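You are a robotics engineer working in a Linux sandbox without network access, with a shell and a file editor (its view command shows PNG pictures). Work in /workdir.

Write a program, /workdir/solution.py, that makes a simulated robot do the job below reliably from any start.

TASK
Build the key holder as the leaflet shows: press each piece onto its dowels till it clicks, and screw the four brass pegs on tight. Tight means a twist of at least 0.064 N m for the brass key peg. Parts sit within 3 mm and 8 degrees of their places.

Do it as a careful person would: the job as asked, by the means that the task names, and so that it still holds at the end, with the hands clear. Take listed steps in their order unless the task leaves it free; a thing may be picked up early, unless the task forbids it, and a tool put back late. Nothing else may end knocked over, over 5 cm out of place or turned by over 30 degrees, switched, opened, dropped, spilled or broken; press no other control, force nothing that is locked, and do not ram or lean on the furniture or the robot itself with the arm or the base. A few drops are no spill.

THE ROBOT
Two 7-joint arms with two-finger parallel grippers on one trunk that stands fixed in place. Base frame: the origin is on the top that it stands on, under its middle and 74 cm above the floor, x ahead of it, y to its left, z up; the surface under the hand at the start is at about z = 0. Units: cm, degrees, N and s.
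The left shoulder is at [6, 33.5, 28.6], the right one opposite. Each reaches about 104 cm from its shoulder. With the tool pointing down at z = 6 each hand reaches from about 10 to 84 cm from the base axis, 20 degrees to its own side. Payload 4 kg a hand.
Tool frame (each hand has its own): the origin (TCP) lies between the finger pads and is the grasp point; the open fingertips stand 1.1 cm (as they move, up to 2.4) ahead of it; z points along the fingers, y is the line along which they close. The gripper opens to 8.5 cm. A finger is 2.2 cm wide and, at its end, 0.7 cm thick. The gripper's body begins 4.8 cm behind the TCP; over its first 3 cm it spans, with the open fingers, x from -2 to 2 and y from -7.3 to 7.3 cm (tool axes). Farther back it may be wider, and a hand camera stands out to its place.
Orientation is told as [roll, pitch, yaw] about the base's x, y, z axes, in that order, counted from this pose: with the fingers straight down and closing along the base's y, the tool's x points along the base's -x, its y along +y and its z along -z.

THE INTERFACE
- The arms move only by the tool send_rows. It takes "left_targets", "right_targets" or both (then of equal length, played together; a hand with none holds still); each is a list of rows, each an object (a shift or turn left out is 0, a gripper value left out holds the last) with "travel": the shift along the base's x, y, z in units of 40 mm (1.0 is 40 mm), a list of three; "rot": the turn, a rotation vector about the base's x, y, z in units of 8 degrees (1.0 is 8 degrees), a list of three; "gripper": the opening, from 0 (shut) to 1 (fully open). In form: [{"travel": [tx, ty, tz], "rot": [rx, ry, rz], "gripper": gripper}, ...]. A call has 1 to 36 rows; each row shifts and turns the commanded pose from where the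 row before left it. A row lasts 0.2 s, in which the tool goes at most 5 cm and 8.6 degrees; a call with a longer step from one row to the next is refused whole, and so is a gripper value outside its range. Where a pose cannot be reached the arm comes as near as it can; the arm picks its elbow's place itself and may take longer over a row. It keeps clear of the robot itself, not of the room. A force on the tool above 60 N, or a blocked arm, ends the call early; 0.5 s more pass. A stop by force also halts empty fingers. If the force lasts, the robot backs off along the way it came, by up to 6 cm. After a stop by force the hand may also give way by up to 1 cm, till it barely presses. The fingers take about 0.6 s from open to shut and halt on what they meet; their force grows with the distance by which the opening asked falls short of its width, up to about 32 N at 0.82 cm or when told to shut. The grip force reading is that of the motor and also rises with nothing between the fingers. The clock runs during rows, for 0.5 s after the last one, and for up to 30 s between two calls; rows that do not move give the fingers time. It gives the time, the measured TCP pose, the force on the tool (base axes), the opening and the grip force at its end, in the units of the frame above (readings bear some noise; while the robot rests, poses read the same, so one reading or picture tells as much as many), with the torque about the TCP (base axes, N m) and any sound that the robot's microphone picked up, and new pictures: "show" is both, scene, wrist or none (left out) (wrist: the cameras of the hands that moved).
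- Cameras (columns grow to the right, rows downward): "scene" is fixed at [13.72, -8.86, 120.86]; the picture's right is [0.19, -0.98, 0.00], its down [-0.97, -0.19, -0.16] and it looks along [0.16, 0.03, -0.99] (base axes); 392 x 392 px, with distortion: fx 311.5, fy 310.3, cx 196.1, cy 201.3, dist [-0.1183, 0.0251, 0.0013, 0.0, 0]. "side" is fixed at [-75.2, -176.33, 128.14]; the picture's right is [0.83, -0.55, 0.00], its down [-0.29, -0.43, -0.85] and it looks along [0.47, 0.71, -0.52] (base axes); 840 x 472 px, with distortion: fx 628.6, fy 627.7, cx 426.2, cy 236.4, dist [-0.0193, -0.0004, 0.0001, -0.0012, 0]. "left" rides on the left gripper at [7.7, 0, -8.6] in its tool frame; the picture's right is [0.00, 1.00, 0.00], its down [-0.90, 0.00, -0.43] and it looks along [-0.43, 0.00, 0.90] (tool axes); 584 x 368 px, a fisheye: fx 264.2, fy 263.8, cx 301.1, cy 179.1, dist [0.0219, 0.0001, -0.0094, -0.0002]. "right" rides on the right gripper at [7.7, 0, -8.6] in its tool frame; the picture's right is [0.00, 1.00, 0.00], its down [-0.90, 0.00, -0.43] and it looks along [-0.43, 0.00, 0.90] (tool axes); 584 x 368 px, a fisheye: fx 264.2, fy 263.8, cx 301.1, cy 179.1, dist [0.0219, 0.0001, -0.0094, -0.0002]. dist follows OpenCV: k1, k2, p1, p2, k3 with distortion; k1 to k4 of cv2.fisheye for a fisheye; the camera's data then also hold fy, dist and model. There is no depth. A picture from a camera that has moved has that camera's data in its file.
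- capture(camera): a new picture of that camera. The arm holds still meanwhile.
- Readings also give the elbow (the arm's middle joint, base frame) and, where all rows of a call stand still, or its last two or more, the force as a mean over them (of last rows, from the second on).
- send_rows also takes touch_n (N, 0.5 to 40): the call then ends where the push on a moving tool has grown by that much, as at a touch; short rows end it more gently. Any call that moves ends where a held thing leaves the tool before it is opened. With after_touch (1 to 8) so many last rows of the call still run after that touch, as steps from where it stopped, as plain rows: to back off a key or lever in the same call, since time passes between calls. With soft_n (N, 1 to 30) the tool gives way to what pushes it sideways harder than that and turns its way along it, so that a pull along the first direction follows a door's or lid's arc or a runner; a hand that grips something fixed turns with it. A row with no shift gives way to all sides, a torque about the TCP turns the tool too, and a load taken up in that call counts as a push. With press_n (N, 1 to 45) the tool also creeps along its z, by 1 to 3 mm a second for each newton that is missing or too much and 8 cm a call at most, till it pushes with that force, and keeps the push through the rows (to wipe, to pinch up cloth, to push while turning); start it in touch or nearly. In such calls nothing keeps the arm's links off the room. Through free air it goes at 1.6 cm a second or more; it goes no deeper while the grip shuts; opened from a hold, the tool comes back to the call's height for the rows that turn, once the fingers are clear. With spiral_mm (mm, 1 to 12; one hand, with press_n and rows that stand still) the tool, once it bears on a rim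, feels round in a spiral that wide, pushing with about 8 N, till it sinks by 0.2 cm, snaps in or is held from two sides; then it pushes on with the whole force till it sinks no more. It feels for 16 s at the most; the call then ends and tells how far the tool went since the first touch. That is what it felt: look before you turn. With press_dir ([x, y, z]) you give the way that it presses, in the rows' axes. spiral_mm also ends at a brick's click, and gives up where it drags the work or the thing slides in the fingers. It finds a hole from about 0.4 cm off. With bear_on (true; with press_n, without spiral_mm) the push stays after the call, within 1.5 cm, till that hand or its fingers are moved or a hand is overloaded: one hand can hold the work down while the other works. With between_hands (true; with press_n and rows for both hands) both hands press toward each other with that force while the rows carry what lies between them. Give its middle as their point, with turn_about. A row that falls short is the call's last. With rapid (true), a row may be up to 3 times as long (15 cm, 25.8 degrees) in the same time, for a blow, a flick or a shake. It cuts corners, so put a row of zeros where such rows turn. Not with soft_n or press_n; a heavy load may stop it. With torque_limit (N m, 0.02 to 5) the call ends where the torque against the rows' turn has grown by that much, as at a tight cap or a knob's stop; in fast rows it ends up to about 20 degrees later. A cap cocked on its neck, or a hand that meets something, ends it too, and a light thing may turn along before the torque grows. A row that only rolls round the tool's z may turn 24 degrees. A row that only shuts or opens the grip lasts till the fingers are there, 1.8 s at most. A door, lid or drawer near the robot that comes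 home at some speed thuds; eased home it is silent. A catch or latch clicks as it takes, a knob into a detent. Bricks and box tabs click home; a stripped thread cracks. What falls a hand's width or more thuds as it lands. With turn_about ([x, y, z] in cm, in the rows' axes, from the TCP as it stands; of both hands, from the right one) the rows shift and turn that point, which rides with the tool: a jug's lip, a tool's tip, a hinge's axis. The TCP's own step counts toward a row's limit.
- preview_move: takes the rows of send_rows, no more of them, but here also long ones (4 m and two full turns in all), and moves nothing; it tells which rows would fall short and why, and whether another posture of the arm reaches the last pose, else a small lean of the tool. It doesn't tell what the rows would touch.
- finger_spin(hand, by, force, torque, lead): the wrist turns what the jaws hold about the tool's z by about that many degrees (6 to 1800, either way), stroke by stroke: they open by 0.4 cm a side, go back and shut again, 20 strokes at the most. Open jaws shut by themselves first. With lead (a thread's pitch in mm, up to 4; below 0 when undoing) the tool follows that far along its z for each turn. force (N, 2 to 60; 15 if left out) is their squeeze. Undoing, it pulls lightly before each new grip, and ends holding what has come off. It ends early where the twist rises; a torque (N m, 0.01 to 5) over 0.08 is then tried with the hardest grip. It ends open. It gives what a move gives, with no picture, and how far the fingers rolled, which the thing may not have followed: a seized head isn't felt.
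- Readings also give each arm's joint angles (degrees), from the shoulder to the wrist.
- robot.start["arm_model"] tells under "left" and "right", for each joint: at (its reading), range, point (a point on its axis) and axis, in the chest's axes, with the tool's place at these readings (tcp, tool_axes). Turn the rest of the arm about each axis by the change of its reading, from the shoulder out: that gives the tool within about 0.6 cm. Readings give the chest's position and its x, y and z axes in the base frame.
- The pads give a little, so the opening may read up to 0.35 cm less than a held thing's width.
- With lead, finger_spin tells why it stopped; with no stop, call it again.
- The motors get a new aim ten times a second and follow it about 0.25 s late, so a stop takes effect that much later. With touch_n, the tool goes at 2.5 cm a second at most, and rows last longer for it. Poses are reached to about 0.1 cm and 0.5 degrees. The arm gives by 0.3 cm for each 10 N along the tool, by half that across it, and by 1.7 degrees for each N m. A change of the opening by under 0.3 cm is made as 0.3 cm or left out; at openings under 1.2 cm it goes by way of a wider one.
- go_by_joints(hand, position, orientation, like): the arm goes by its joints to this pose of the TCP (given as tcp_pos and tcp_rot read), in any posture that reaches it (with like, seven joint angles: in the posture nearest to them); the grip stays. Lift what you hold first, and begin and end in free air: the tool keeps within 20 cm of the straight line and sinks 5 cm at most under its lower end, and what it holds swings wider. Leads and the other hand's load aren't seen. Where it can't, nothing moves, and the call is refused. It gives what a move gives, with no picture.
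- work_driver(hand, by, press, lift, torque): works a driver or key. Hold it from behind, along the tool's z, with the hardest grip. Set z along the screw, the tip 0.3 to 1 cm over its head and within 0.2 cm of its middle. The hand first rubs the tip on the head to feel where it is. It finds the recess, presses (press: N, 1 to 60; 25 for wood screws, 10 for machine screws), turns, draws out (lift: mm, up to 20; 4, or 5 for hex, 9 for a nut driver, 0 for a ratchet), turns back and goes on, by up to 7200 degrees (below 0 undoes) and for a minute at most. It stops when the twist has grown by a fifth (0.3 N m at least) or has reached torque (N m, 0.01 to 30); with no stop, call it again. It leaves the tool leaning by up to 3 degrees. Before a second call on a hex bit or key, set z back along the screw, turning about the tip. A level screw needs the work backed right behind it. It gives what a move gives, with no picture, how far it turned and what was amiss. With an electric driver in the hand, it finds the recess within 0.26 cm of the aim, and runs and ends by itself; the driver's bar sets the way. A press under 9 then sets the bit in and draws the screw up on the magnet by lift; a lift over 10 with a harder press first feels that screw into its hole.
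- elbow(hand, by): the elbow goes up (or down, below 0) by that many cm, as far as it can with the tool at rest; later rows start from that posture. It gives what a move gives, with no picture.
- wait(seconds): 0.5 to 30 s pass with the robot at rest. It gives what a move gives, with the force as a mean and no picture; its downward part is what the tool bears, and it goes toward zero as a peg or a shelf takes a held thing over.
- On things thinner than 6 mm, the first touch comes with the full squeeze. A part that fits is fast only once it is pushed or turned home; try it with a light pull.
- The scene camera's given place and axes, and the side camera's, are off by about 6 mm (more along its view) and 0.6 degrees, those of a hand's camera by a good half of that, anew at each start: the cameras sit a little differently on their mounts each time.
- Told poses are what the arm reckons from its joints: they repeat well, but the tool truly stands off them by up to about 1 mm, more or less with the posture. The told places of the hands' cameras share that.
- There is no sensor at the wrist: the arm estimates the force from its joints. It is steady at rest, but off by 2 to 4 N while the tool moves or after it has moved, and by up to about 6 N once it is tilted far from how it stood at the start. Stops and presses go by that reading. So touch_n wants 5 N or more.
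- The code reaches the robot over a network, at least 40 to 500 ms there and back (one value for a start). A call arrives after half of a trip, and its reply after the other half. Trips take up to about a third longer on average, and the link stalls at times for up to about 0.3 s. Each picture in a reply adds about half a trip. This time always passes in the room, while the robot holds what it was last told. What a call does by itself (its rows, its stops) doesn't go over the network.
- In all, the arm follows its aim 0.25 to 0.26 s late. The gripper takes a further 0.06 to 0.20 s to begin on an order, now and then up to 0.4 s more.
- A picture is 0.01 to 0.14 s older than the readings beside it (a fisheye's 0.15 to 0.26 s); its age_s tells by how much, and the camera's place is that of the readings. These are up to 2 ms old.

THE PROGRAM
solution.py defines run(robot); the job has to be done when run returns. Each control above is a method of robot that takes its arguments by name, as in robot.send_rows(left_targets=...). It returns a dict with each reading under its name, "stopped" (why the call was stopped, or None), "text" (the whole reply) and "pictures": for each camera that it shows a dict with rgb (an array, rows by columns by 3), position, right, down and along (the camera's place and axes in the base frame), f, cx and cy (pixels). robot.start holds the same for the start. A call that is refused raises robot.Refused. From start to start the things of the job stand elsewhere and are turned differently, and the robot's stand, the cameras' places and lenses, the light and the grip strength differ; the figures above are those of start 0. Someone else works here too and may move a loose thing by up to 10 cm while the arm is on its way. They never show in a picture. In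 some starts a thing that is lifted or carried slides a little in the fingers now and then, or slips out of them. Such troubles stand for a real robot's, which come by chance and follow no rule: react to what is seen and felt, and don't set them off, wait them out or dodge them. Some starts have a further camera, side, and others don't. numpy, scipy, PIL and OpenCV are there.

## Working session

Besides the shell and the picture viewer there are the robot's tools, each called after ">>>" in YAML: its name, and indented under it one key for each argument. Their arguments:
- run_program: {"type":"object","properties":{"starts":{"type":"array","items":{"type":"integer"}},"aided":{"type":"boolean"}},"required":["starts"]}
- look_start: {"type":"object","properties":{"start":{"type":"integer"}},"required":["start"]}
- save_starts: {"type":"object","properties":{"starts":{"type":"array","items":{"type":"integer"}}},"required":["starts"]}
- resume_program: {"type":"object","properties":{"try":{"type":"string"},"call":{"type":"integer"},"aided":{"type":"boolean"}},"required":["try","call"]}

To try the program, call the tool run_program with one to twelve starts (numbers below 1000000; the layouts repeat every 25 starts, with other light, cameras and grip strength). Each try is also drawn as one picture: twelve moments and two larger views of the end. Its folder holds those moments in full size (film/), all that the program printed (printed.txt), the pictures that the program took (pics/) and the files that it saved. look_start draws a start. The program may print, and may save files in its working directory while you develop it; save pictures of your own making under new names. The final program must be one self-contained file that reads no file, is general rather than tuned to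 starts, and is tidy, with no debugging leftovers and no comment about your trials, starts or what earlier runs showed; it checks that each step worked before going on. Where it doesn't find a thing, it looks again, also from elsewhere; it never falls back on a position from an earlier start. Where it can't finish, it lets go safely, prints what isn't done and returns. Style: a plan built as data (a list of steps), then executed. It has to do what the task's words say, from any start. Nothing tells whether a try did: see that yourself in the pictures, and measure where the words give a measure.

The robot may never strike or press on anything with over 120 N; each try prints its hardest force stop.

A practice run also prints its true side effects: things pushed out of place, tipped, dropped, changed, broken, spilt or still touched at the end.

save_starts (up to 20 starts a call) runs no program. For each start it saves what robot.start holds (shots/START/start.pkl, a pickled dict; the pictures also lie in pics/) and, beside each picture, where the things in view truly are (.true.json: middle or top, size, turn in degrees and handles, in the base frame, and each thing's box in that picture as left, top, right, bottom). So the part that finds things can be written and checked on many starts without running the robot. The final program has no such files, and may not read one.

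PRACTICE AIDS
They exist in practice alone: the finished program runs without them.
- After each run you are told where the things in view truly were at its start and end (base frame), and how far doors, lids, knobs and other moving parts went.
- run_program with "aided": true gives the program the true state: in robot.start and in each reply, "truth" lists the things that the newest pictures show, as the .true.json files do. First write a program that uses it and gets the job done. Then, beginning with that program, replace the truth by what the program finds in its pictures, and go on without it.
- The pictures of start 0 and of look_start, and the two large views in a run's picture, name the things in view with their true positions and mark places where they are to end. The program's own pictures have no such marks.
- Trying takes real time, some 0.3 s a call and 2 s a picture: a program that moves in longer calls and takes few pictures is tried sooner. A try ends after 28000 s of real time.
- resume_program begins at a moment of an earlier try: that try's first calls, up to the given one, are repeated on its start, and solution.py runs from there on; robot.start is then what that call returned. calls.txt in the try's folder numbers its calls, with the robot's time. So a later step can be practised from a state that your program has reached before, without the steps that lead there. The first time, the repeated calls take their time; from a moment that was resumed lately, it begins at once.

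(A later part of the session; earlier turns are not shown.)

View /workdir/pics/m0.png

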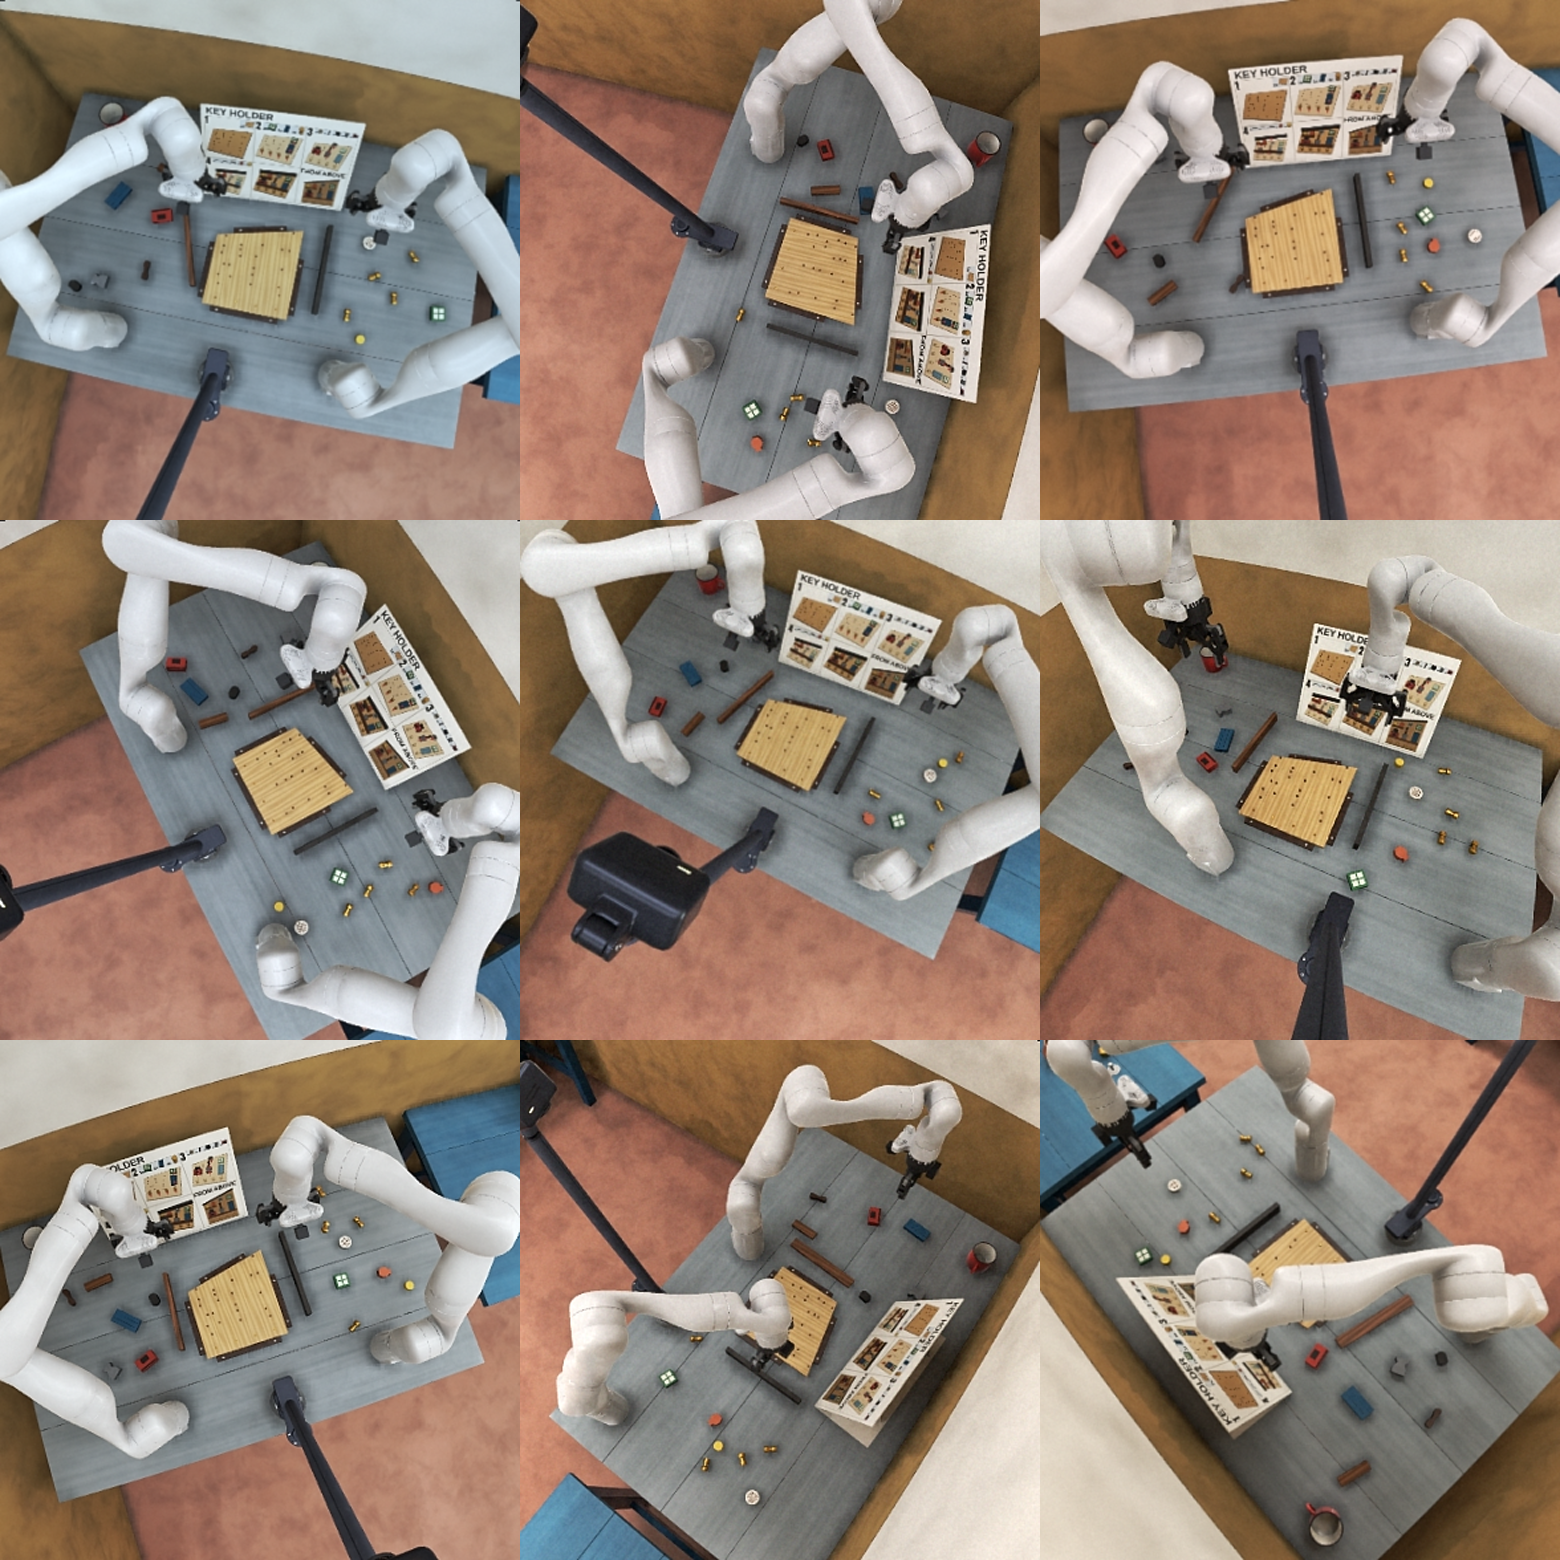

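View /workdir/pics/m1.png

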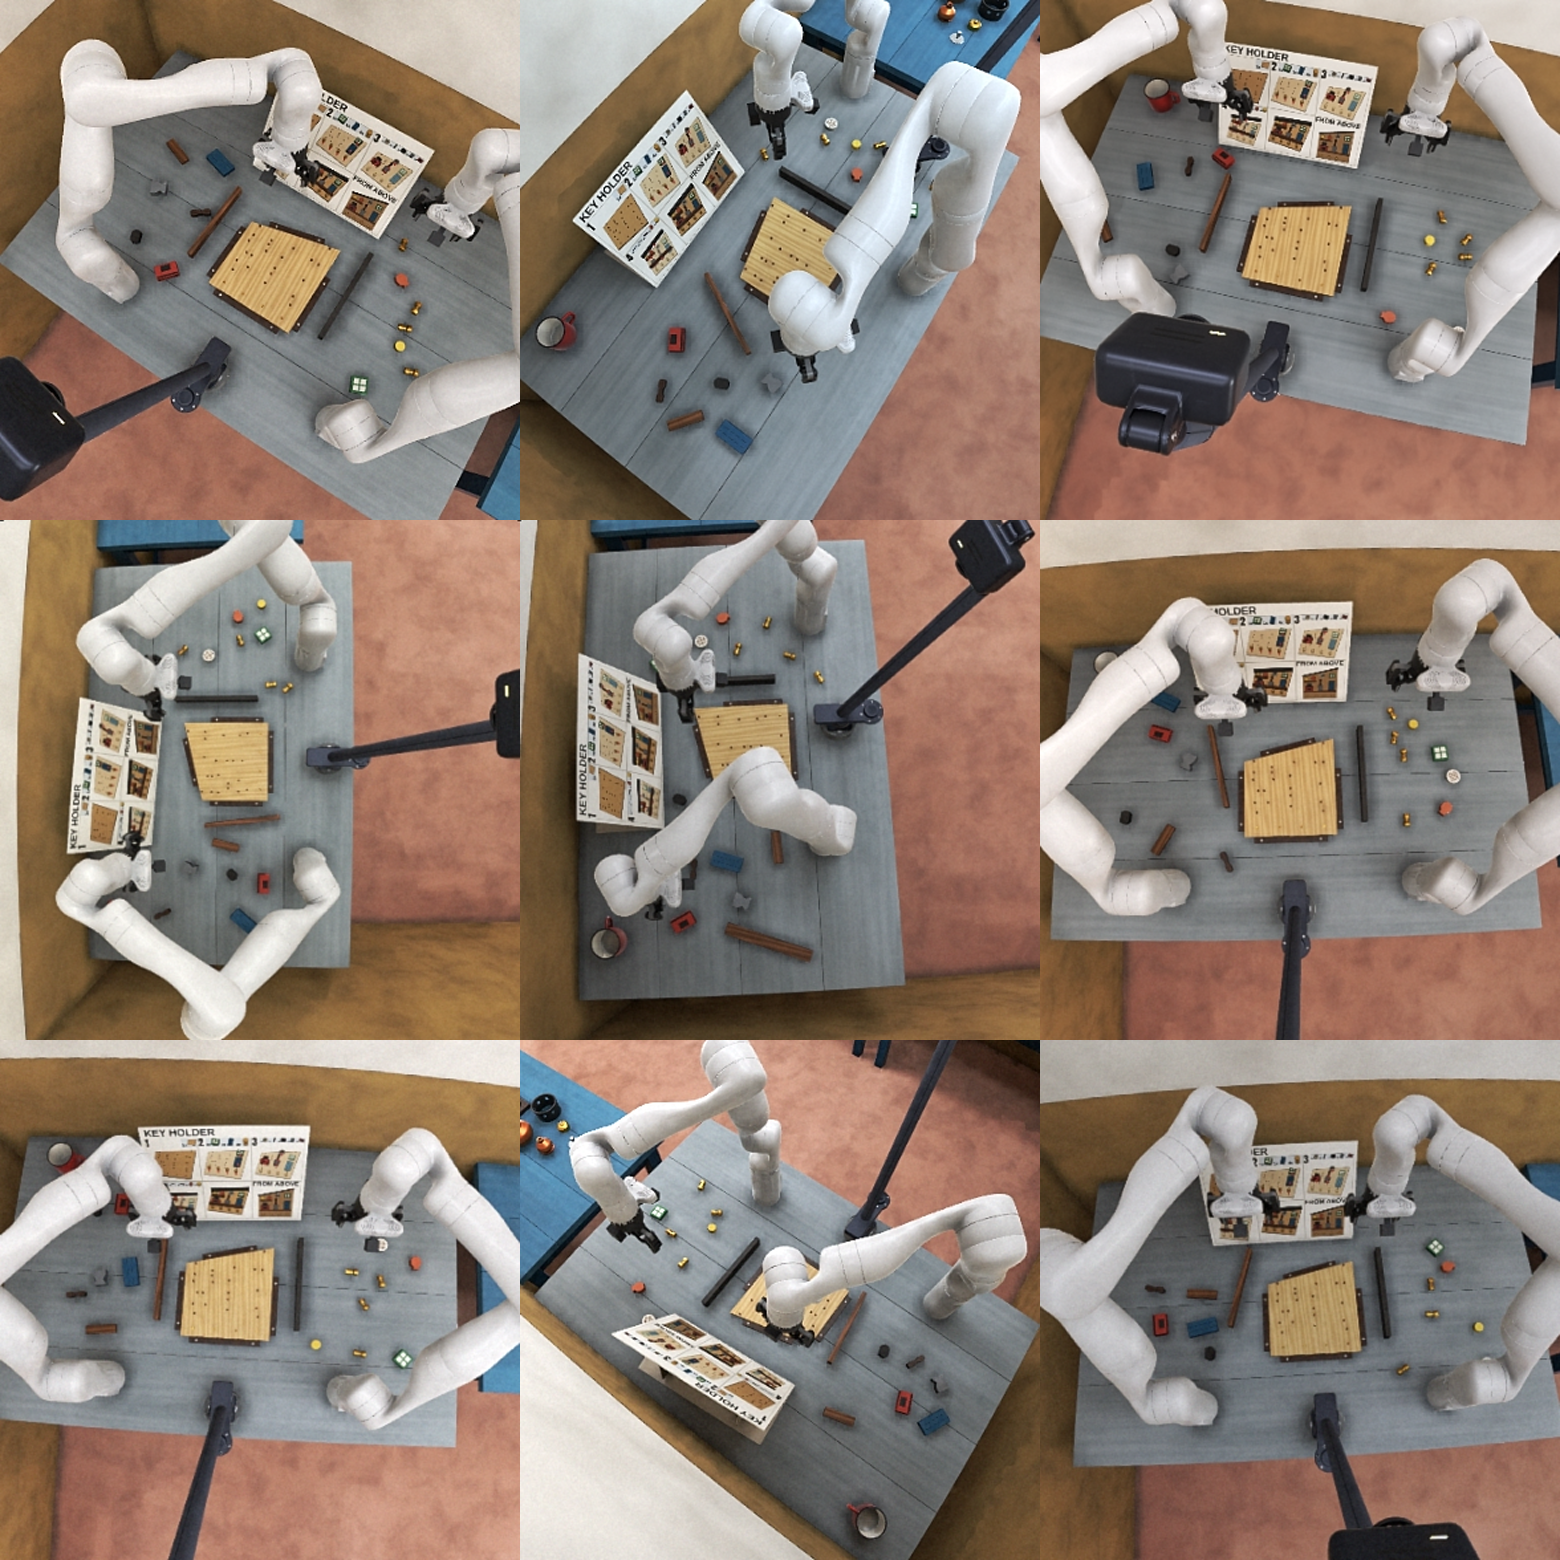

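View /workdir/pics/m2.png

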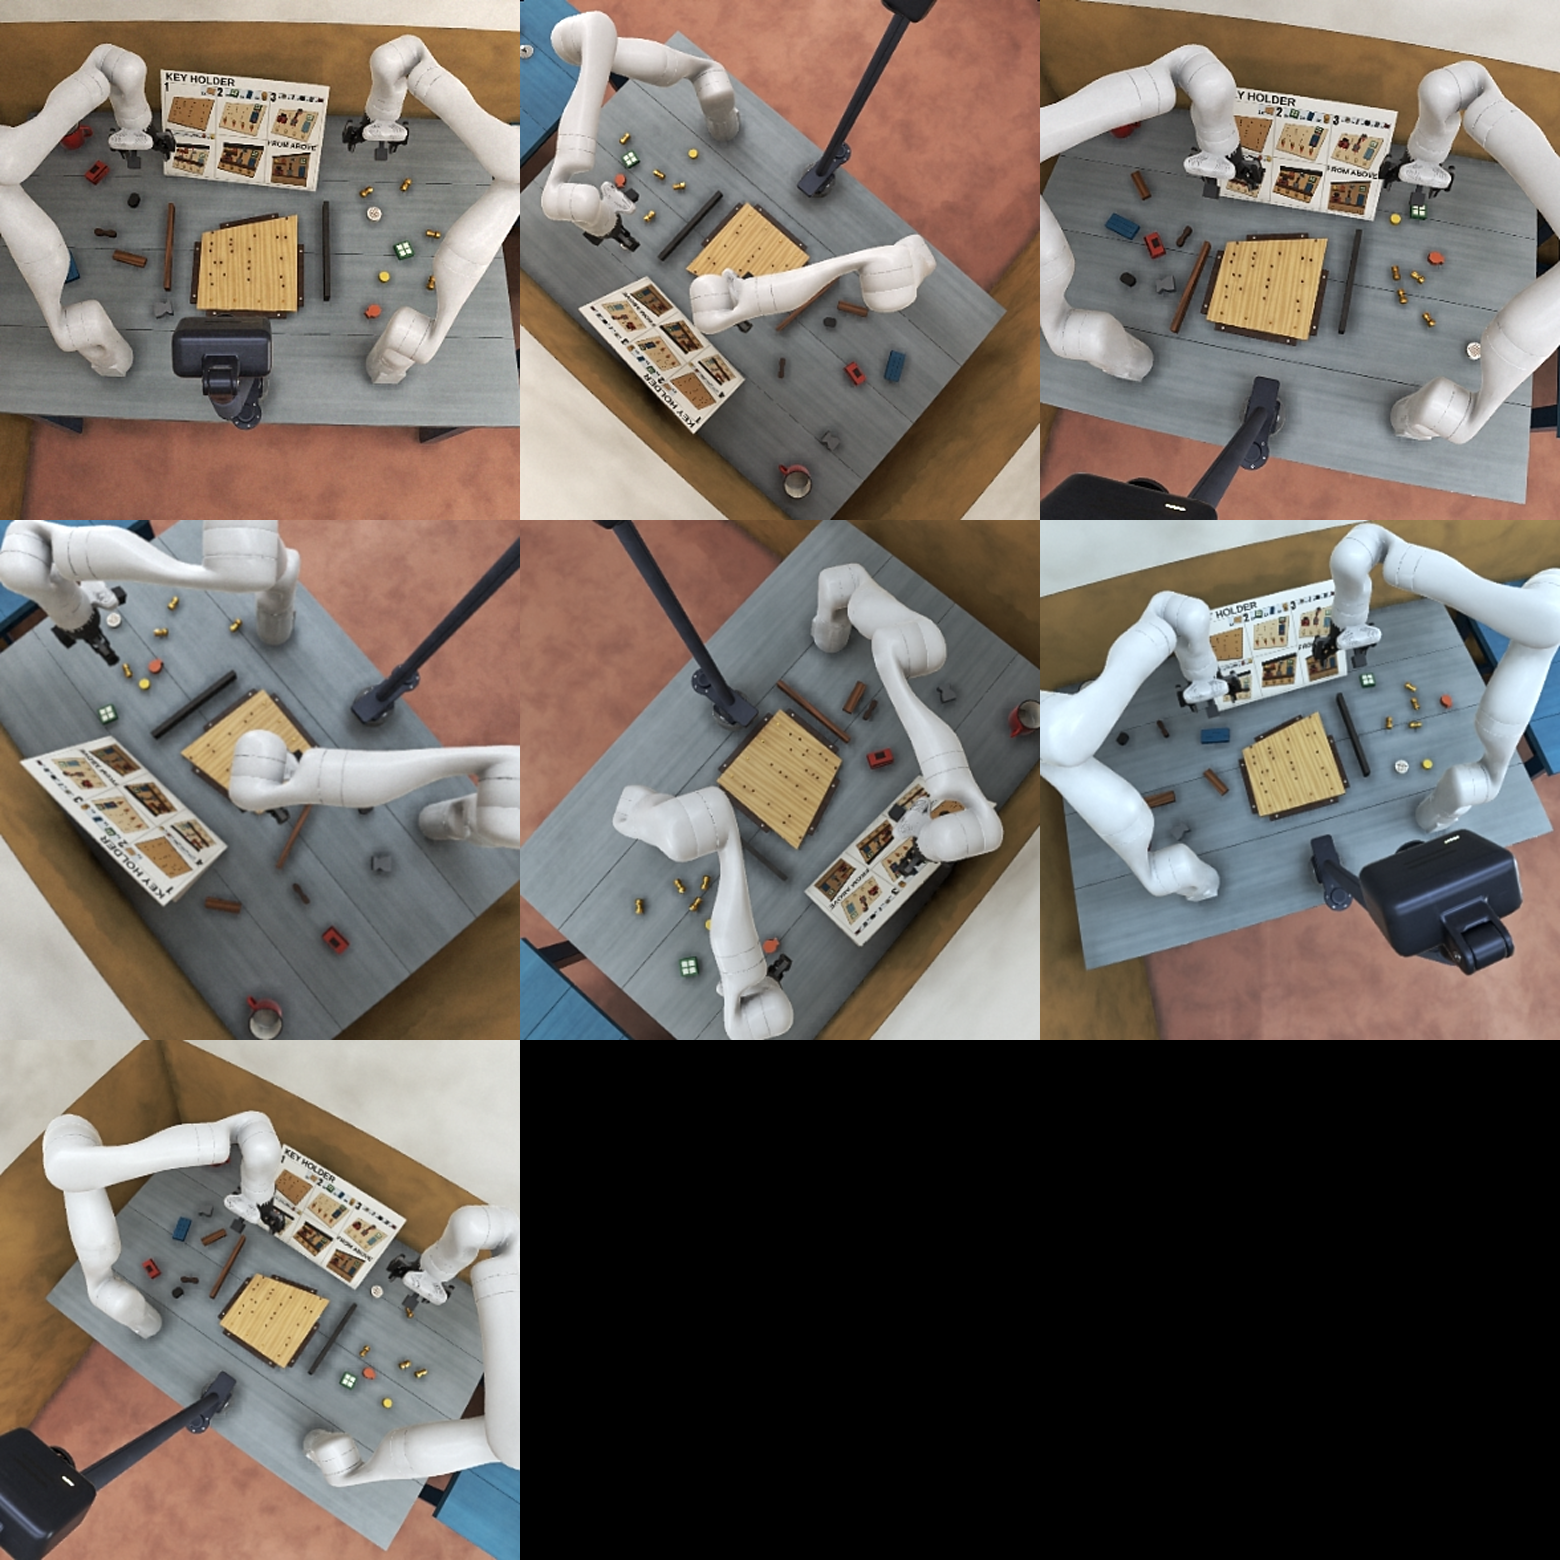

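```bash
cd /workdir; cat > summ2.py <<'E'
import json,pickle,glob,sys
import numpy as np
for s in range(25):
    th={}
    for f in glob.glob(f'shots/{s}/pics/*.true.json'):
        for t in json.load(open(f))['things']:
            k=(t['name'],tuple(t['centre']))
            th[k]=t
    print(s,len(th),'; '.join(f"{t['name'].split()[-1][:4]} {t['centre'][0]:.0f},{t['centre'][1]:.0f},{t['yaw']:.0f}" +(f" T{t['tilt']}" if t['tilt'] not in (0,88) else '') for k,t in sorted(th.items())))
E
python3 summ2.py; python3 -m pip list 2>/dev/null; which gcc g++ cc; python3 -c "import torch" ; python3 -c "import sklearn"; python3 -c "import matplotlib"; python3 --version
```

```text
0 16 peg 24,-34,-179; peg 31,-46,-170; peg 37,-40,125; peg 45,-50,40; chee 18,-38,162; door 46,41,64; ledg 34,16,18; mort 19,40,178; pest 25,27,-87; pot 16,47,63; roof 36,-24,-14; shel 56,27,70 T90; siev 46,-37,-116; stov 42,26,-71; jar 59,-37,161; wind 30,-60,-172
1 16 peg 14,-18,-93; peg 34,-41,83; peg 36,-36,-157; peg 45,-46,14; chee 43,-37,172; door 39,26,-160; ledg 27,18,2; mort 61,29,58; pest 46,35,-133; pot 15,38,-124; roof 36,-19,-14; shel 27,25,-159 T90; siev 63,-30,-137; stov 23,38,-55; jar 30,-51,-146; wind 26,-43,-41
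2 16 peg 15,-34,-140; peg 25,-29,-176; peg 32,-30,-153; peg 47,-29,-170; chee 45,-40,8; door 66,25,97; ledg 45,22,-31; mort 62,38,-68; pest 22,18,-129; pot 31,39,16; roof 36,-19,-14; shel 22,39,121 T90; siev 28,-50,-141; stov 36,51,33; jar 26,-38,-109; wind 35,-37,-61
3 16 peg 28,-35,-143; peg 36,-33,-147; peg 44,-29,160; peg 48,-40,22; chee 11,-25,156; door 18,43,17; ledg 41,28,-1; mort 52,45,83; pest 39,46,97; pot 29,37,-146; roof 36,-14,-14; shel 19,32,-10 T90; siev 14,-33,162; stov 17,53,150; jar 54,-42,-126; wind 30,-26,129
4 16 peg 22,-47,-39; peg 28,-25,-90; peg 34,-44,-127; peg 51,-44,1; chee 46,-40,118; door 36,46,149; ledg 37,25,-17; mort 58,33,-161; pest 57,41,-92; pot 44,37,-140; roof 36,-14,-14; shel 22,36,-12 T90; siev 41,-38,2; stov 21,49,8; jar 20,-26,-30; wind 24,-34,-47
5 16 peg 34,-20,1; peg 35,-28,-7; peg 42,-21,83; peg 56,-16,107; chee 53,-3,145; door 40,50,-75; ledg 42,40,-4; mort 50,57,-121; pest 20,72,39; pot 37,65,103; roof 36,1,-14; shel 13,53,112 T90; siev 44,-10,-95; stov 30,50,-112; jar 25,-10,150; wind 15,-2,38
6 16 peg 15,-26,118; peg 45,-39,-156; peg 47,-28,-33; peg 59,-31,-166; chee 21,-46,-106; door 37,39,137; ledg 36,24,-3; mort 24,47,131; pest 50,54,107; pot 41,29,10; roof 36,-14,-13; shel 52,44,95 T90; siev 40,-32,142; stov 24,36,112; jar 28,-40,169; wind 29,-27,-3
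7 16 peg 12,-2,38; peg 38,-29,114; peg 45,-22,-39; peg 50,-15,37; chee 37,-23,-113; door 47,71,-96; ledg 28,42,-3 T90; mort 59,51,-88; pest 13,62,-74; pot 46,40,169; roof 36,1,-13; shel 17,49,178 T90; siev 54,-28,-99; stov 33,67,-64; jar 32,-18,158; wind 13,-16,-108
8 16 peg 13,-48,-101; peg 14,-54,-48; peg 22,-44,104; peg 38,-39,95; chee 57,-38,-87; door 44,27,-2; ledg 25,14,170 T90; mort 29,27,-63; pest 32,43,-81; pot 19,33,-122; roof 36,-29,-13; shel 56,39,168 T90; siev 40,-56,37; stov 43,11,14; jar 47,-43,136; wind 61,-44,-12
9 16 peg 27,-43,111; peg 37,-36,110; peg 43,-37,-1; peg 57,-25,10; chee 32,-38,-93; door 51,32,-16; ledg 34,22,-1; mort 34,41,28; pest 34,27,-143; pot 19,38,-160; roof 36,-19,-13; shel 47,44,-111 T90; siev 16,-53,106; stov 16,25,140; jar 48,-30,161; wind 18,-34,-156
10 16 peg -8,7,-130; peg 4,-9,-169; peg 20,-14,-77; peg 39,-13,96; chee 11,-11,-15; door 60,63,44; ledg 57,33,-72; mort 49,52,36; pest 76,49,162; pot 61,50,-20; roof 26,4,-58; shel 71,57,-171 T90; siev 17,-20,103; stov 70,37,80; jar 14,-1,-15; wind 1,13,159
11 16 peg 32,-36,159; peg 38,-45,-77; peg 43,-45,142; peg 48,-37,21; chee 40,-34,20; door 43,49,-65; ledg 36,25,-2; mort 16,30,-124; pest 49,37,-84; pot 22,34,-96; roof 36,-19,-14; shel 25,56,-142 T90; siev 16,-45,-180; stov 53,28,62; jar 17,-26,-8; wind 37,-56,-158
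12 16 peg 13,-23,43; peg 18,-24,-174; peg 28,-38,-71; peg 47,-36,44; chee 21,-51,75; door 26,53,-130; ledg 27,20,7; mort 44,36,-105; pest 53,51,-63; pot 30,38,131; roof 36,-19,-14; shel 32,28,167 T90; siev 38,-34,-15; stov 20,40,-90; jar 29,-46,-161; wind 21,-40,126
13 16 peg 4,-14,118; peg 13,-22,-24; peg 19,-32,-111; peg 28,-24,72; chee 46,-27,-6; door 33,38,-109; ledg 23,60,159 T90; mort 29,49,-113; pest 42,40,-6; pot 46,20,-26; roof 30,-14,-14; shel 19,35,-87 T90; siev 38,-28,78; stov 45,54,-153; jar 32,-35,117; wind 51,-21,-145
14 16 peg 22,-31,-4; peg 40,-31,179; peg 46,-29,168; peg 53,-29,-156; chee 50,-34,177; door 60,37,-28; ledg 39,21,12; mort 40,29,-114; pest 12,18,114; pot 25,47,-8; roof 36,-19,-14; shel 19,36,148 T90; siev 34,-45,14; stov 49,38,-109; jar 25,-41,48; wind 41,-42,94
15 16 peg 17,-37,80; peg 31,-38,34; peg 38,-43,15; peg 40,-34,88; chee 19,-25,-168; door 36,30,-78; ledg 35,20,0; mort 34,38,-81; pest 29,45,7; pot 55,42,-167; roof 36,-19,-14; shel 19,36,96 T90; siev 49,-43,-85; stov 57,34,-1; jar 44,-53,94; wind 16,-50,140
16 16 peg 16,-53,-157; peg 22,-42,-55; peg 36,-49,-87; peg 42,-39,180; chee 27,-39,0; door 37,50,-116; ledg 29,14,8; mort 27,45,-32; pest 26,36,65; pot 29,27,-163; roof 36,-24,-14; shel 52,27,105 T90; siev 63,-35,44; stov 38,40,20; jar 57,-44,-125; wind 33,-58,-173
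17 16 peg 13,-22,-59; peg 28,-33,89; peg 38,-34,178; peg 64,-29,72; chee 24,-46,-109; door 28,32,-169; ledg 40,22,-15; mort 21,50,-179; pest 41,47,168; pot 21,30,-5; roof 36,-19,-14; shel 38,33,-96 T90; siev 13,-46,155; stov 30,44,6; jar 43,-40,-169; wind 49,-37,40
18 16 peg 27,-46,-20; peg 41,-48,77; peg 54,-30,-52; peg 56,-41,146; chee 29,-34,46; door 30,48,116; ledg 36,22,2; mort 19,22,13; pest 39,39,174; pot 49,33,-17; roof 36,-19,-13; shel 32,32,76 T90; siev 47,-32,-160; stov 58,44,145; jar 19,-30,33; wind 36,-39,20
19 16 peg 29,-30,-41; peg 29,-53,-176; peg 30,-37,-85; peg 42,-30,177; chee 19,-34,-76; door 27,53,115; ledg 30,22,-7; mort 55,53,1; pest 49,29,-54; pot 29,30,-56; roof 36,-19,-14; shel 22,33,115 T90; siev 52,-30,-83; stov 36,46,-103; jar 40,-45,-46; wind 32,-47,-105
20 16 peg 30,-34,40; peg 34,-27,23; peg 40,-30,61; peg 40,-25,17; chee 55,-23,-172; door 39,47,164; ledg 26,24,-5; mort 26,31,-158; pest 39,30,73; pot 25,40,72; roof 36,-14,-14; shel 52,46,40 T90; siev 24,-46,128; stov 35,37,37; jar 46,-35,175; wind 59,-29,4
21 16 peg 13,-40,13; peg 23,-56,-156; peg 30,-51,-36; peg 44,-48,-103; chee 42,-42,-98; door 7,15,-45; ledg 34,12,25; mort 24,32,49; pest 44,25,-2; pot 18,19,174; roof 36,-29,-14; shel 61,16,131 T90; siev 38,-62,110; stov 45,39,96; jar 37,-44,103; wind 55,-42,-16
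22 16 peg 15,-53,-47; peg 20,-42,165; peg 24,-38,-65; peg 26,-43,96; chee 32,-45,106; door 7,42,81; ledg 16,14,0; mort 39,40,-120; pest 27,24,9; pot 43,27,-53; roof 26,-24,-14; shel 22,24,-78 T90; siev 31,-36,137; stov 37,15,-123; jar 46,-39,-13; wind 34,-56,140
23 16 peg 34,-38,-101; peg 36,-31,-21; peg 40,-41,-178; peg 46,-42,-141; chee 21,-37,-124; door 47,20,-12; ledg 32,48,89 T90; mort 21,36,28; pest 54,35,106; pot 54,48,-42; roof 36,-19,-13; shel 33,23,26 T90; siev 22,-30,77; stov 21,48,75; jar 38,-51,96; wind 52,-30,-6
24 16 peg 38,-30,173; peg 42,-42,-34; peg 42,-48,-37; peg 58,-35,46; chee 28,-44,-84; door 39,44,-71; ledg 36,23,10; mort 49,42,-154; pest 25,30,-150; pot 20,31,164; roof 36,-19,-14; shel 43,33,153 T90; siev 58,-23,-173; stov 21,44,-110; jar 33,-34,-179; wind 27,-30,6
Python 3.13.15which: no gcc in (/usr/local/sbin:/usr/local/bin:/usr/sbin:/usr/bin:/sbin:/bin)
which: no g++ in (/usr/local/sbin:/usr/local/bin:/usr/sbin:/usr/bin:/sbin:/bin)
which: no cc in (/usr/local/sbin:/usr/local/bin:/usr/sbin:/usr/bin:/sbin:/bin)
Traceback (most recent call last):
  File "<string>", line 1, in <module>
    import torch
ModuleNotFoundError: No module named 'torch'
Traceback (most recent call last):
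  File "<string>", line 1, in <module>
    import sklearn
ModuleNotFoundError: No module named 'sklearn'
Traceback (most recent call last):
  File "<string>", line 1, in <module>
    import matplotlib
ModuleNotFoundError: No module named 'matplotlib'
```

```bash
cd /workdir; python3 -c "
import cv2,numpy as np
ims=[cv2.imread(f'shots/{s}/pics/000_{c}.png') for s,c in [(0,'left'),(0,'right'),(5,'right'),(8,'left'),(16,'left'),(22,'left')]]
cv2.imwrite('pics/w.png',cv2.resize(np.vstack([np.hstack(ims[r*2:r*2+2]) for r in range(3)]),None,fx=1.5,fy=1.5,interpolation=cv2.INTER_CUBIC))
"
```

```text
(no output)
```

View /workdir/pics/w.png

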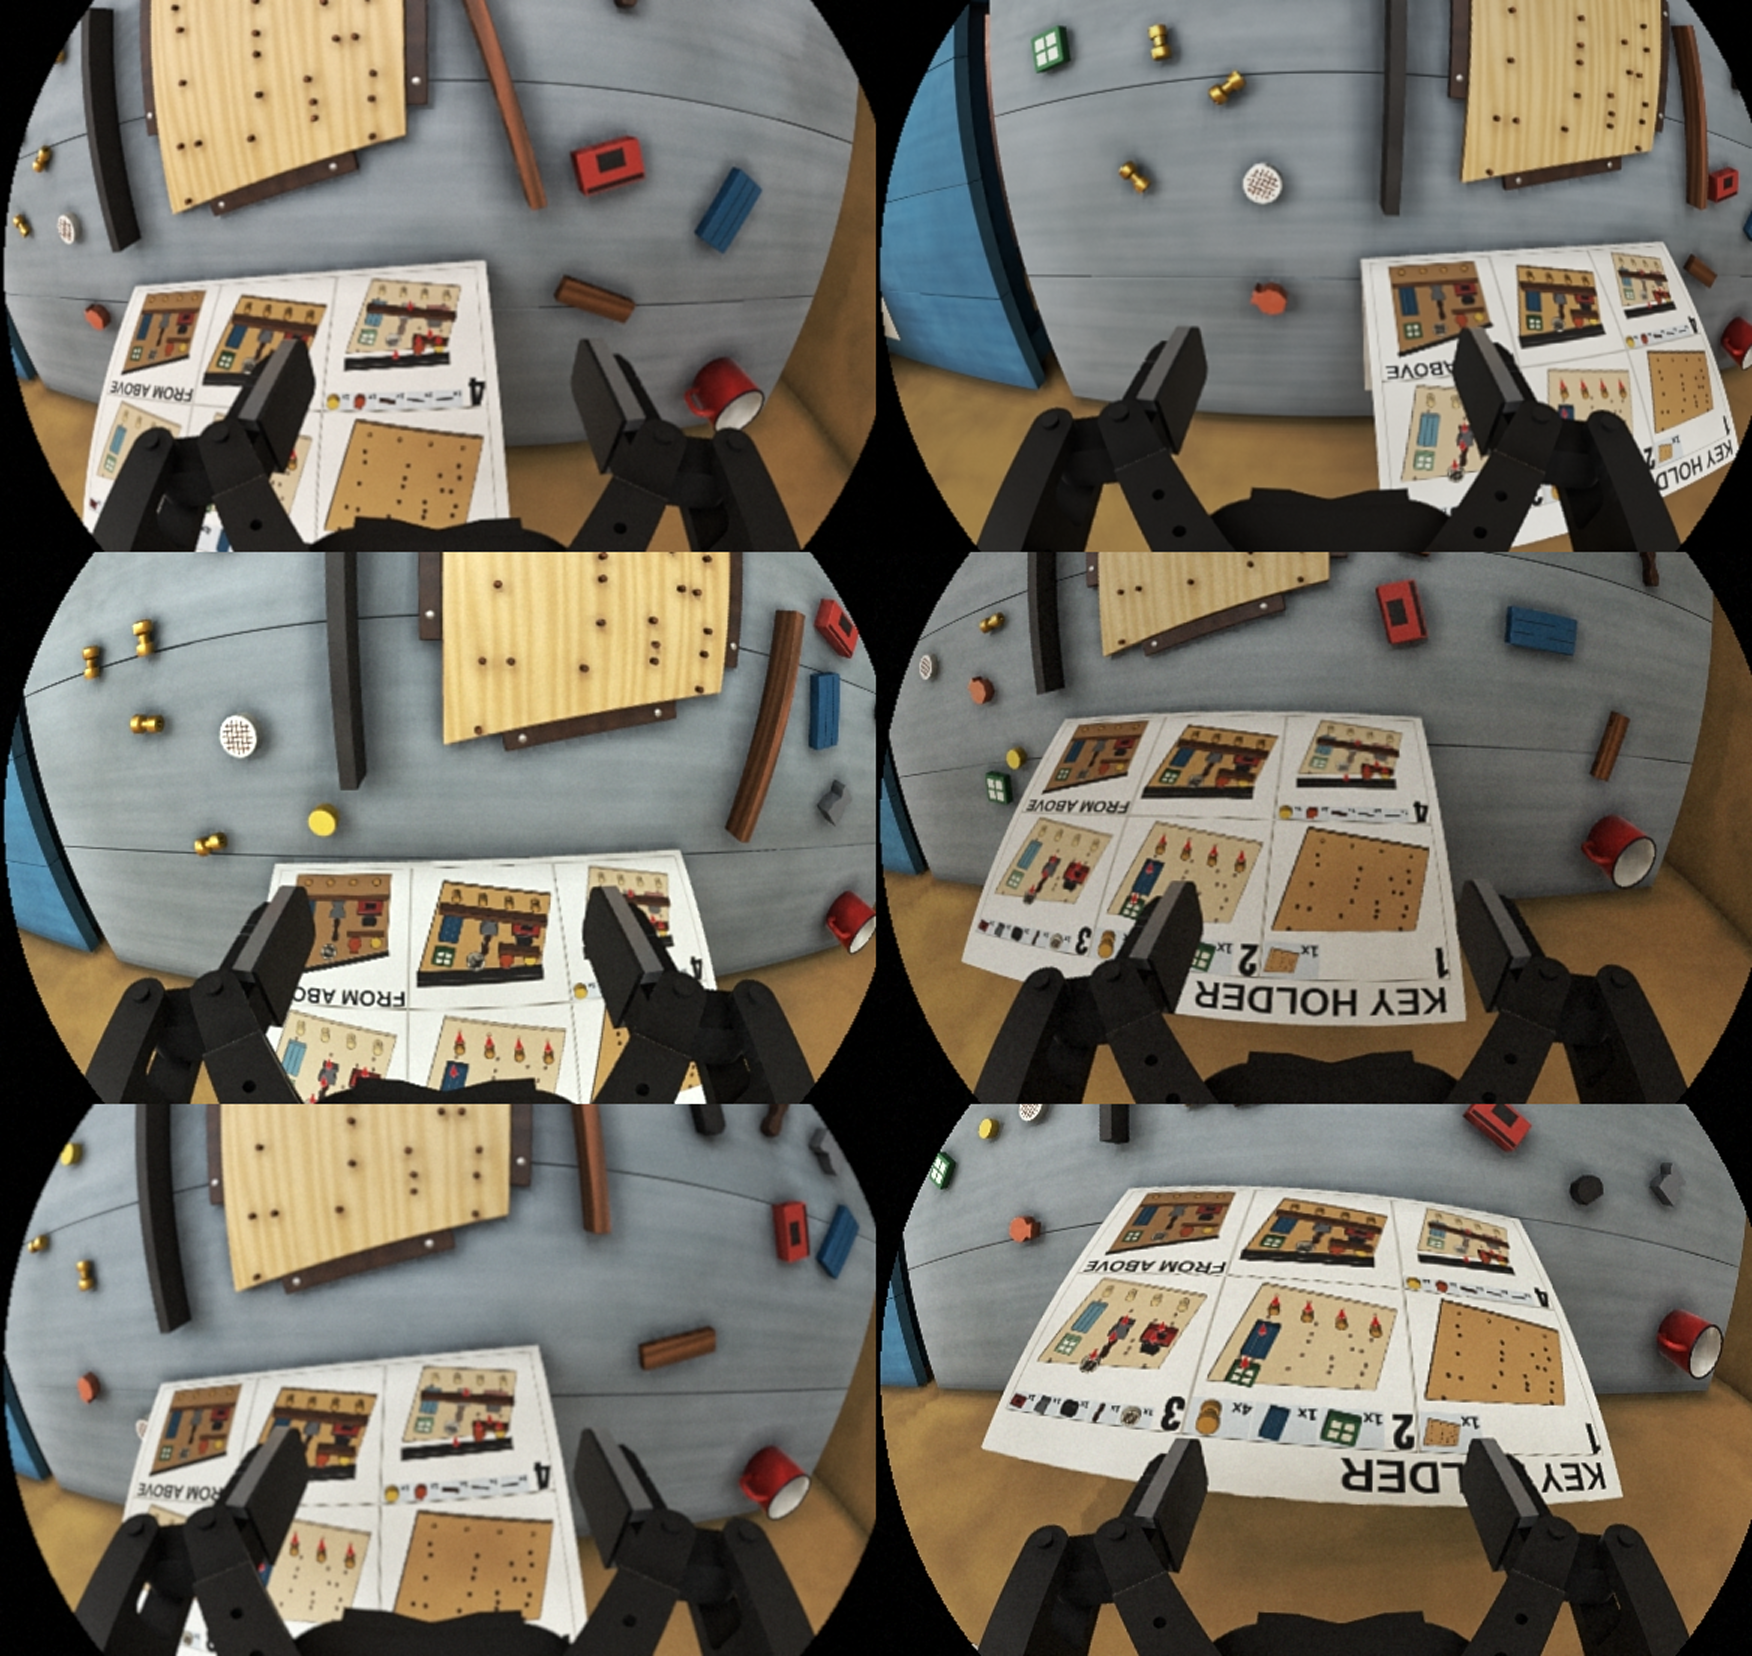

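```bash
mkdir -p /workdir/dev; cd /workdir/dev; cat > base.py <<'E'
import math, time, pickle
import cv2
import numpy as np
from scipy.spatial.transform import Rotation as Rot

R0 = np.diag([-1.0, 1.0, -1.0])
CAM_AT = np.array([7.7, 0.0, -8.6])
def rz(a): return Rot.from_euler('z', a, degrees=True).as_matrix()
def rv(v): return Rot.from_rotvec(np.asarray(v, float), degrees=True).as_matrix()
def rpy(r, p, y): return Rot.from_euler('xyz', [r, p, y], degrees=True).as_matrix() @ R0
def down(yaw): return rz(yaw) @ R0

class Cam:
    def __init__(s, d):
        s.d = d
        s.rgb = d.get('rgb')
        s.p = np.array(d['position'], float)
        M = np.array([d['right'], d['down'], d['along']], float).T
        u, _, vt = np.linalg.svd(M); s.R = u @ vt
        s.f = np.array([d['f'], d.get('fy', d['f'])]); s.c = np.array([d['cx'], d['cy']])
        s.k = np.array(d.get('dist', [0]*5), float); s.fish = d.get('model') == 'fisheye'
    def proj(s, P):
        q = (np.asarray(P, float) - s.p) @ s.R
        x, y, z = q[..., 0], q[..., 1], q[..., 2]
        if s.fish:
            r = np.hypot(x, y) + 1e-12; t = np.arctan2(r, z); t2 = t*t
            td = t*(1+t2*(s.k[0]+t2*(s.k[1]+t2*(s.k[2]+t2*s.k[3]))))
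            u, v = x*td/r, y*td/r
        else:
            x, y = x/z, y/z; r2 = x*x+y*y
            g = 1+r2*(s.k[0]+r2*(s.k[1]+r2*s.k[4]))
            u = x*g+2*s.k[2]*x*y+s.k[3]*(r2+2*x*x); v = y*g+s.k[2]*(r2+2*y*y)+2*s.k[3]*x*y
        return np.stack([u, v], -1)*s.f+s.c
    def ray(s, uv):
        n = (np.asarray(uv, float)-s.c)/s.f
        if s.fish:
            td = np.linalg.norm(n, axis=-1)+1e-12; t = td.copy()
            for _ in range(8):
                t2 = t*t; t = td/(1+t2*(s.k[0]+t2*(s.k[1]+t2*(s.k[2]+t2*s.k[3]))))
            d = np.concatenate([n*(np.sin(t)/td)[..., None], np.cos(t)[..., None]], -1)
        else:
            K = np.eye(3); m = cv2.undistortPoints(n.reshape(-1, 1, 2), K, s.k).reshape(n.shape)
            d = np.concatenate([m, np.ones(m.shape[:-1]+(1,))], -1); d /= np.linalg.norm(d, axis=-1, keepdims=True)
        return d @ s.R.T
    def at(s, uv, z):
        d = s.ray(uv); return s.p+d*((z-s.p[2])/d[..., 2])[..., None]

def tri(cams, uvs):
    A = np.zeros((3, 3)); b = np.zeros(3)
    for c, uv in zip(cams, uvs):
        d = c.ray(np.array(uv, float)); M = np.eye(3)-np.outer(d, d); A += M; b += M@c.p
    return np.linalg.solve(A, b)

def ortho(cam, x0, x1, y0, y1, z, ppc):
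    xs = np.arange(x1, x0, -1/ppc); ys = np.arange(y1, y0, -1/ppc)
    X, Y = np.meshgrid(xs, ys, indexing='ij')
    uv = cam.proj(np.stack([X, Y, np.full_like(X, z)], -1)).astype(np.float32)
    return cv2.remap(cam.rgb, uv[..., 0], uv[..., 1], cv2.INTER_CUBIC)

class Bot:
    def __init__(s, robot):
        s.r = robot; s.last = robot.start; s.n = 0; s.log = []
    def pose(s, h):
        return np.array(s.last[h+'_tcp_pos'], float), rpy(*s.last[h+'_tcp_rot'])
    def take(s, rep):
        s.last = rep
        return rep
    def rows(s, p0, Ra, p1, Rb, step=4.0, turn=8.0, grip=None, n=None):
        d = np.asarray(p1, float)-p0; w = Rot.from_matrix(Rb@Ra.T).as_rotvec(degrees=True)
        n = n or max(1, math.ceil(np.linalg.norm(d)/step), math.ceil(np.linalg.norm(w)/turn))
        row = {'travel': list(map(float, d/n/4)), 'rot': list(map(float, w/n/8))}
        if grip is not None: row['gripper'] = grip/8.5
        return [dict(row) for _ in range(n)]
    def send(s, h, rows, **kw):
        for i in range(0, len(rows), 36):
            rep = s.take(s.r.send_rows(**{h+'_targets': rows[i:i+36]}, **kw))
            if rep['stopped']: print('STOP', rep['stopped']); break
        return rep
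    def go(s, h, p, R=None, step=4.0, turn=8.0, grip=None, still=0, **kw):
        p0, Ra = s.pose(h)
        return s.send(h, s.rows(p0, Ra, p, Ra if R is None else R, step, turn, grip)+[{} for _ in range(still)], **kw)
    def snap(s, h, tag=''):
        rep = s.take(s.r.capture(camera=h))
        d = rep['pictures'][h]
        s.log.append((tag, d, {k: v for k, v in rep.items() if k != 'pictures'}))
        return Cam(d)
    def save(s, name='log.pkl'):
        pickle.dump(s.log, open(name, 'wb'))
    def show(s, h, tag=''):
        l = s.last
        print(tag, 't=%.1f' % l['time'], h, l[h+'_tcp_pos'], l[h+'_tcp_rot'], 'F', l[h+'_force'], 'M', l[h+'_moment'], 'w', l[h+'_width'], l[h+'_gripper_force'], 'q', l[h+'_joint angles'], l.get('stopped'), {k: v for k, v in l.items() if 'sound' in k})
E
cat > t1.py <<'E'
from base import *
d=pickle.load(open('../shots/0/start.pkl','rb'))
c={k:Cam(v) for k,v in d['pictures'].items()}
s=392/520
for nm,uv in [('BL',(486/1.5,261/1.5)),('BR',(135/1.5,287/1.5))]:
    print(nm,c['left'].at(np.array(uv),0.3))
print(tri([c['scene'],c['right']],[(343*s,210*s),((1362-876)/1.5,259/1.5)]))
print(tri([c['left'],c['right']],[(486/1.5,261/1.5),((1665-876)/1.5,242/1.5)]))
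print(tri([c['scene'],c['right']],[(201*s,104*s),((1745-876)/1.5,447/1.5)]))
im=np.hstack([ortho(c[k],5,80,-40,40,1.0,8) for k in ('scene','left','right')])
cv2.imwrite('../pics/o.png',im[...,::-1])
E
python3 t1.py
```

```text
BL [52.30193006 15.08663893  0.3       ]
BR [ 55.65642563 -27.66181794   0.3       ]
[ 55.0807828  -26.35860688   0.77981584]
[51.93196027 15.01182864  1.0400181 ]
[66.88937899 17.12495476 26.24687297]
```

View /workdir/pics/o.png

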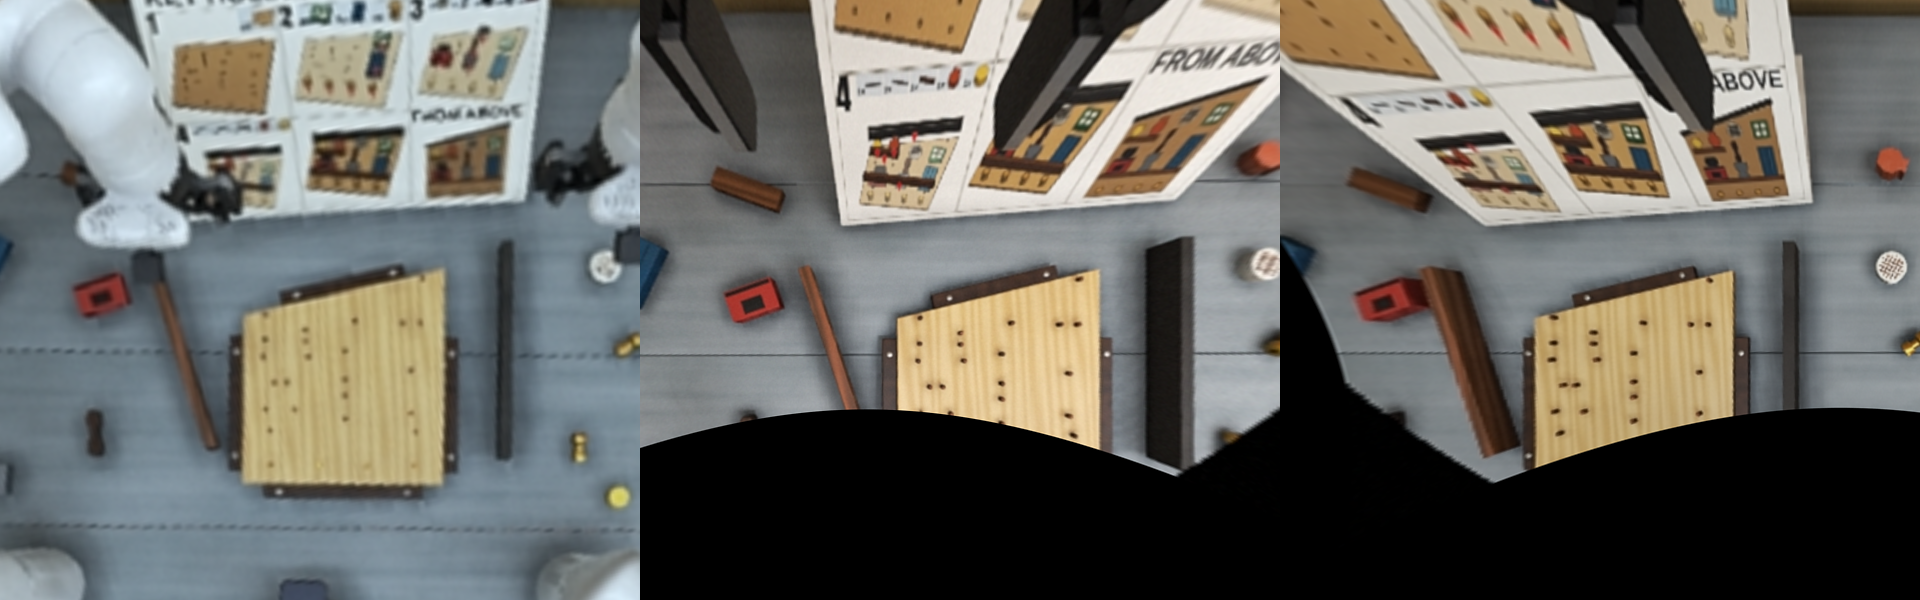

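```bash
cd /workdir/dev; cat > e1.py <<'E'
def campose(at, R):
    return np.array(at, float)-R@CAM_AT
def run(robot):
    b = Bot(robot)
    print(robot.start.get('truth'))
    b.go('left', [35, 35, 26]); b.show('left')
    R = rpy(0, -36, 0)
    b.go('right', [38, -20, 30])
    for z, x in ((26, 44), (16, 39)):
        for y in ((-19, -6, 7) if z == 26 else (7, -6, -19)):
            b.go('right', campose([x, y, z], R), R); b.show('right'); b.snap('right', 'leaf')
    b.go('right', [33, -4, 25], down(0)); b.snap('right', 'board')
    for x, y in ((28, -10), (28, 3), (38, 3), (38, -10)):
        b.go('right', [x+3, y, 9], down(0)); b.show('right'); b.snap('right', 'board')
    b.go('right', [26, -4, 5.5], down(0)); b.show('right'); b.snap('right', 'board')
    b.go('right', [26, -4, 12], down(0))
    for x, y in ((24, -34), (18, -38.4), (31.4, -46.4), (29.5, -60), (36.7, -39.7), (46.3, -36.6), (59.4, -36.6), (44, -24), (27, -24)):
        b.go('right', [x+2, y, 7], down(0)); b.show('right'); b.snap('right', 'part')
    for x, y in ((25, 27), (19.3, 39.7), (16.2, 46.9), (46, 41), (56.2, 27.1), (42.2, 26.1), (42, 18), (27, 14)):
        b.go('left', [x+2, y, 7], down(0)); b.show('left'); b.snap('left', 'part')
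    b.save()
E
cat base.py e1.py > ../solution.py
```

```text
(no output)
```

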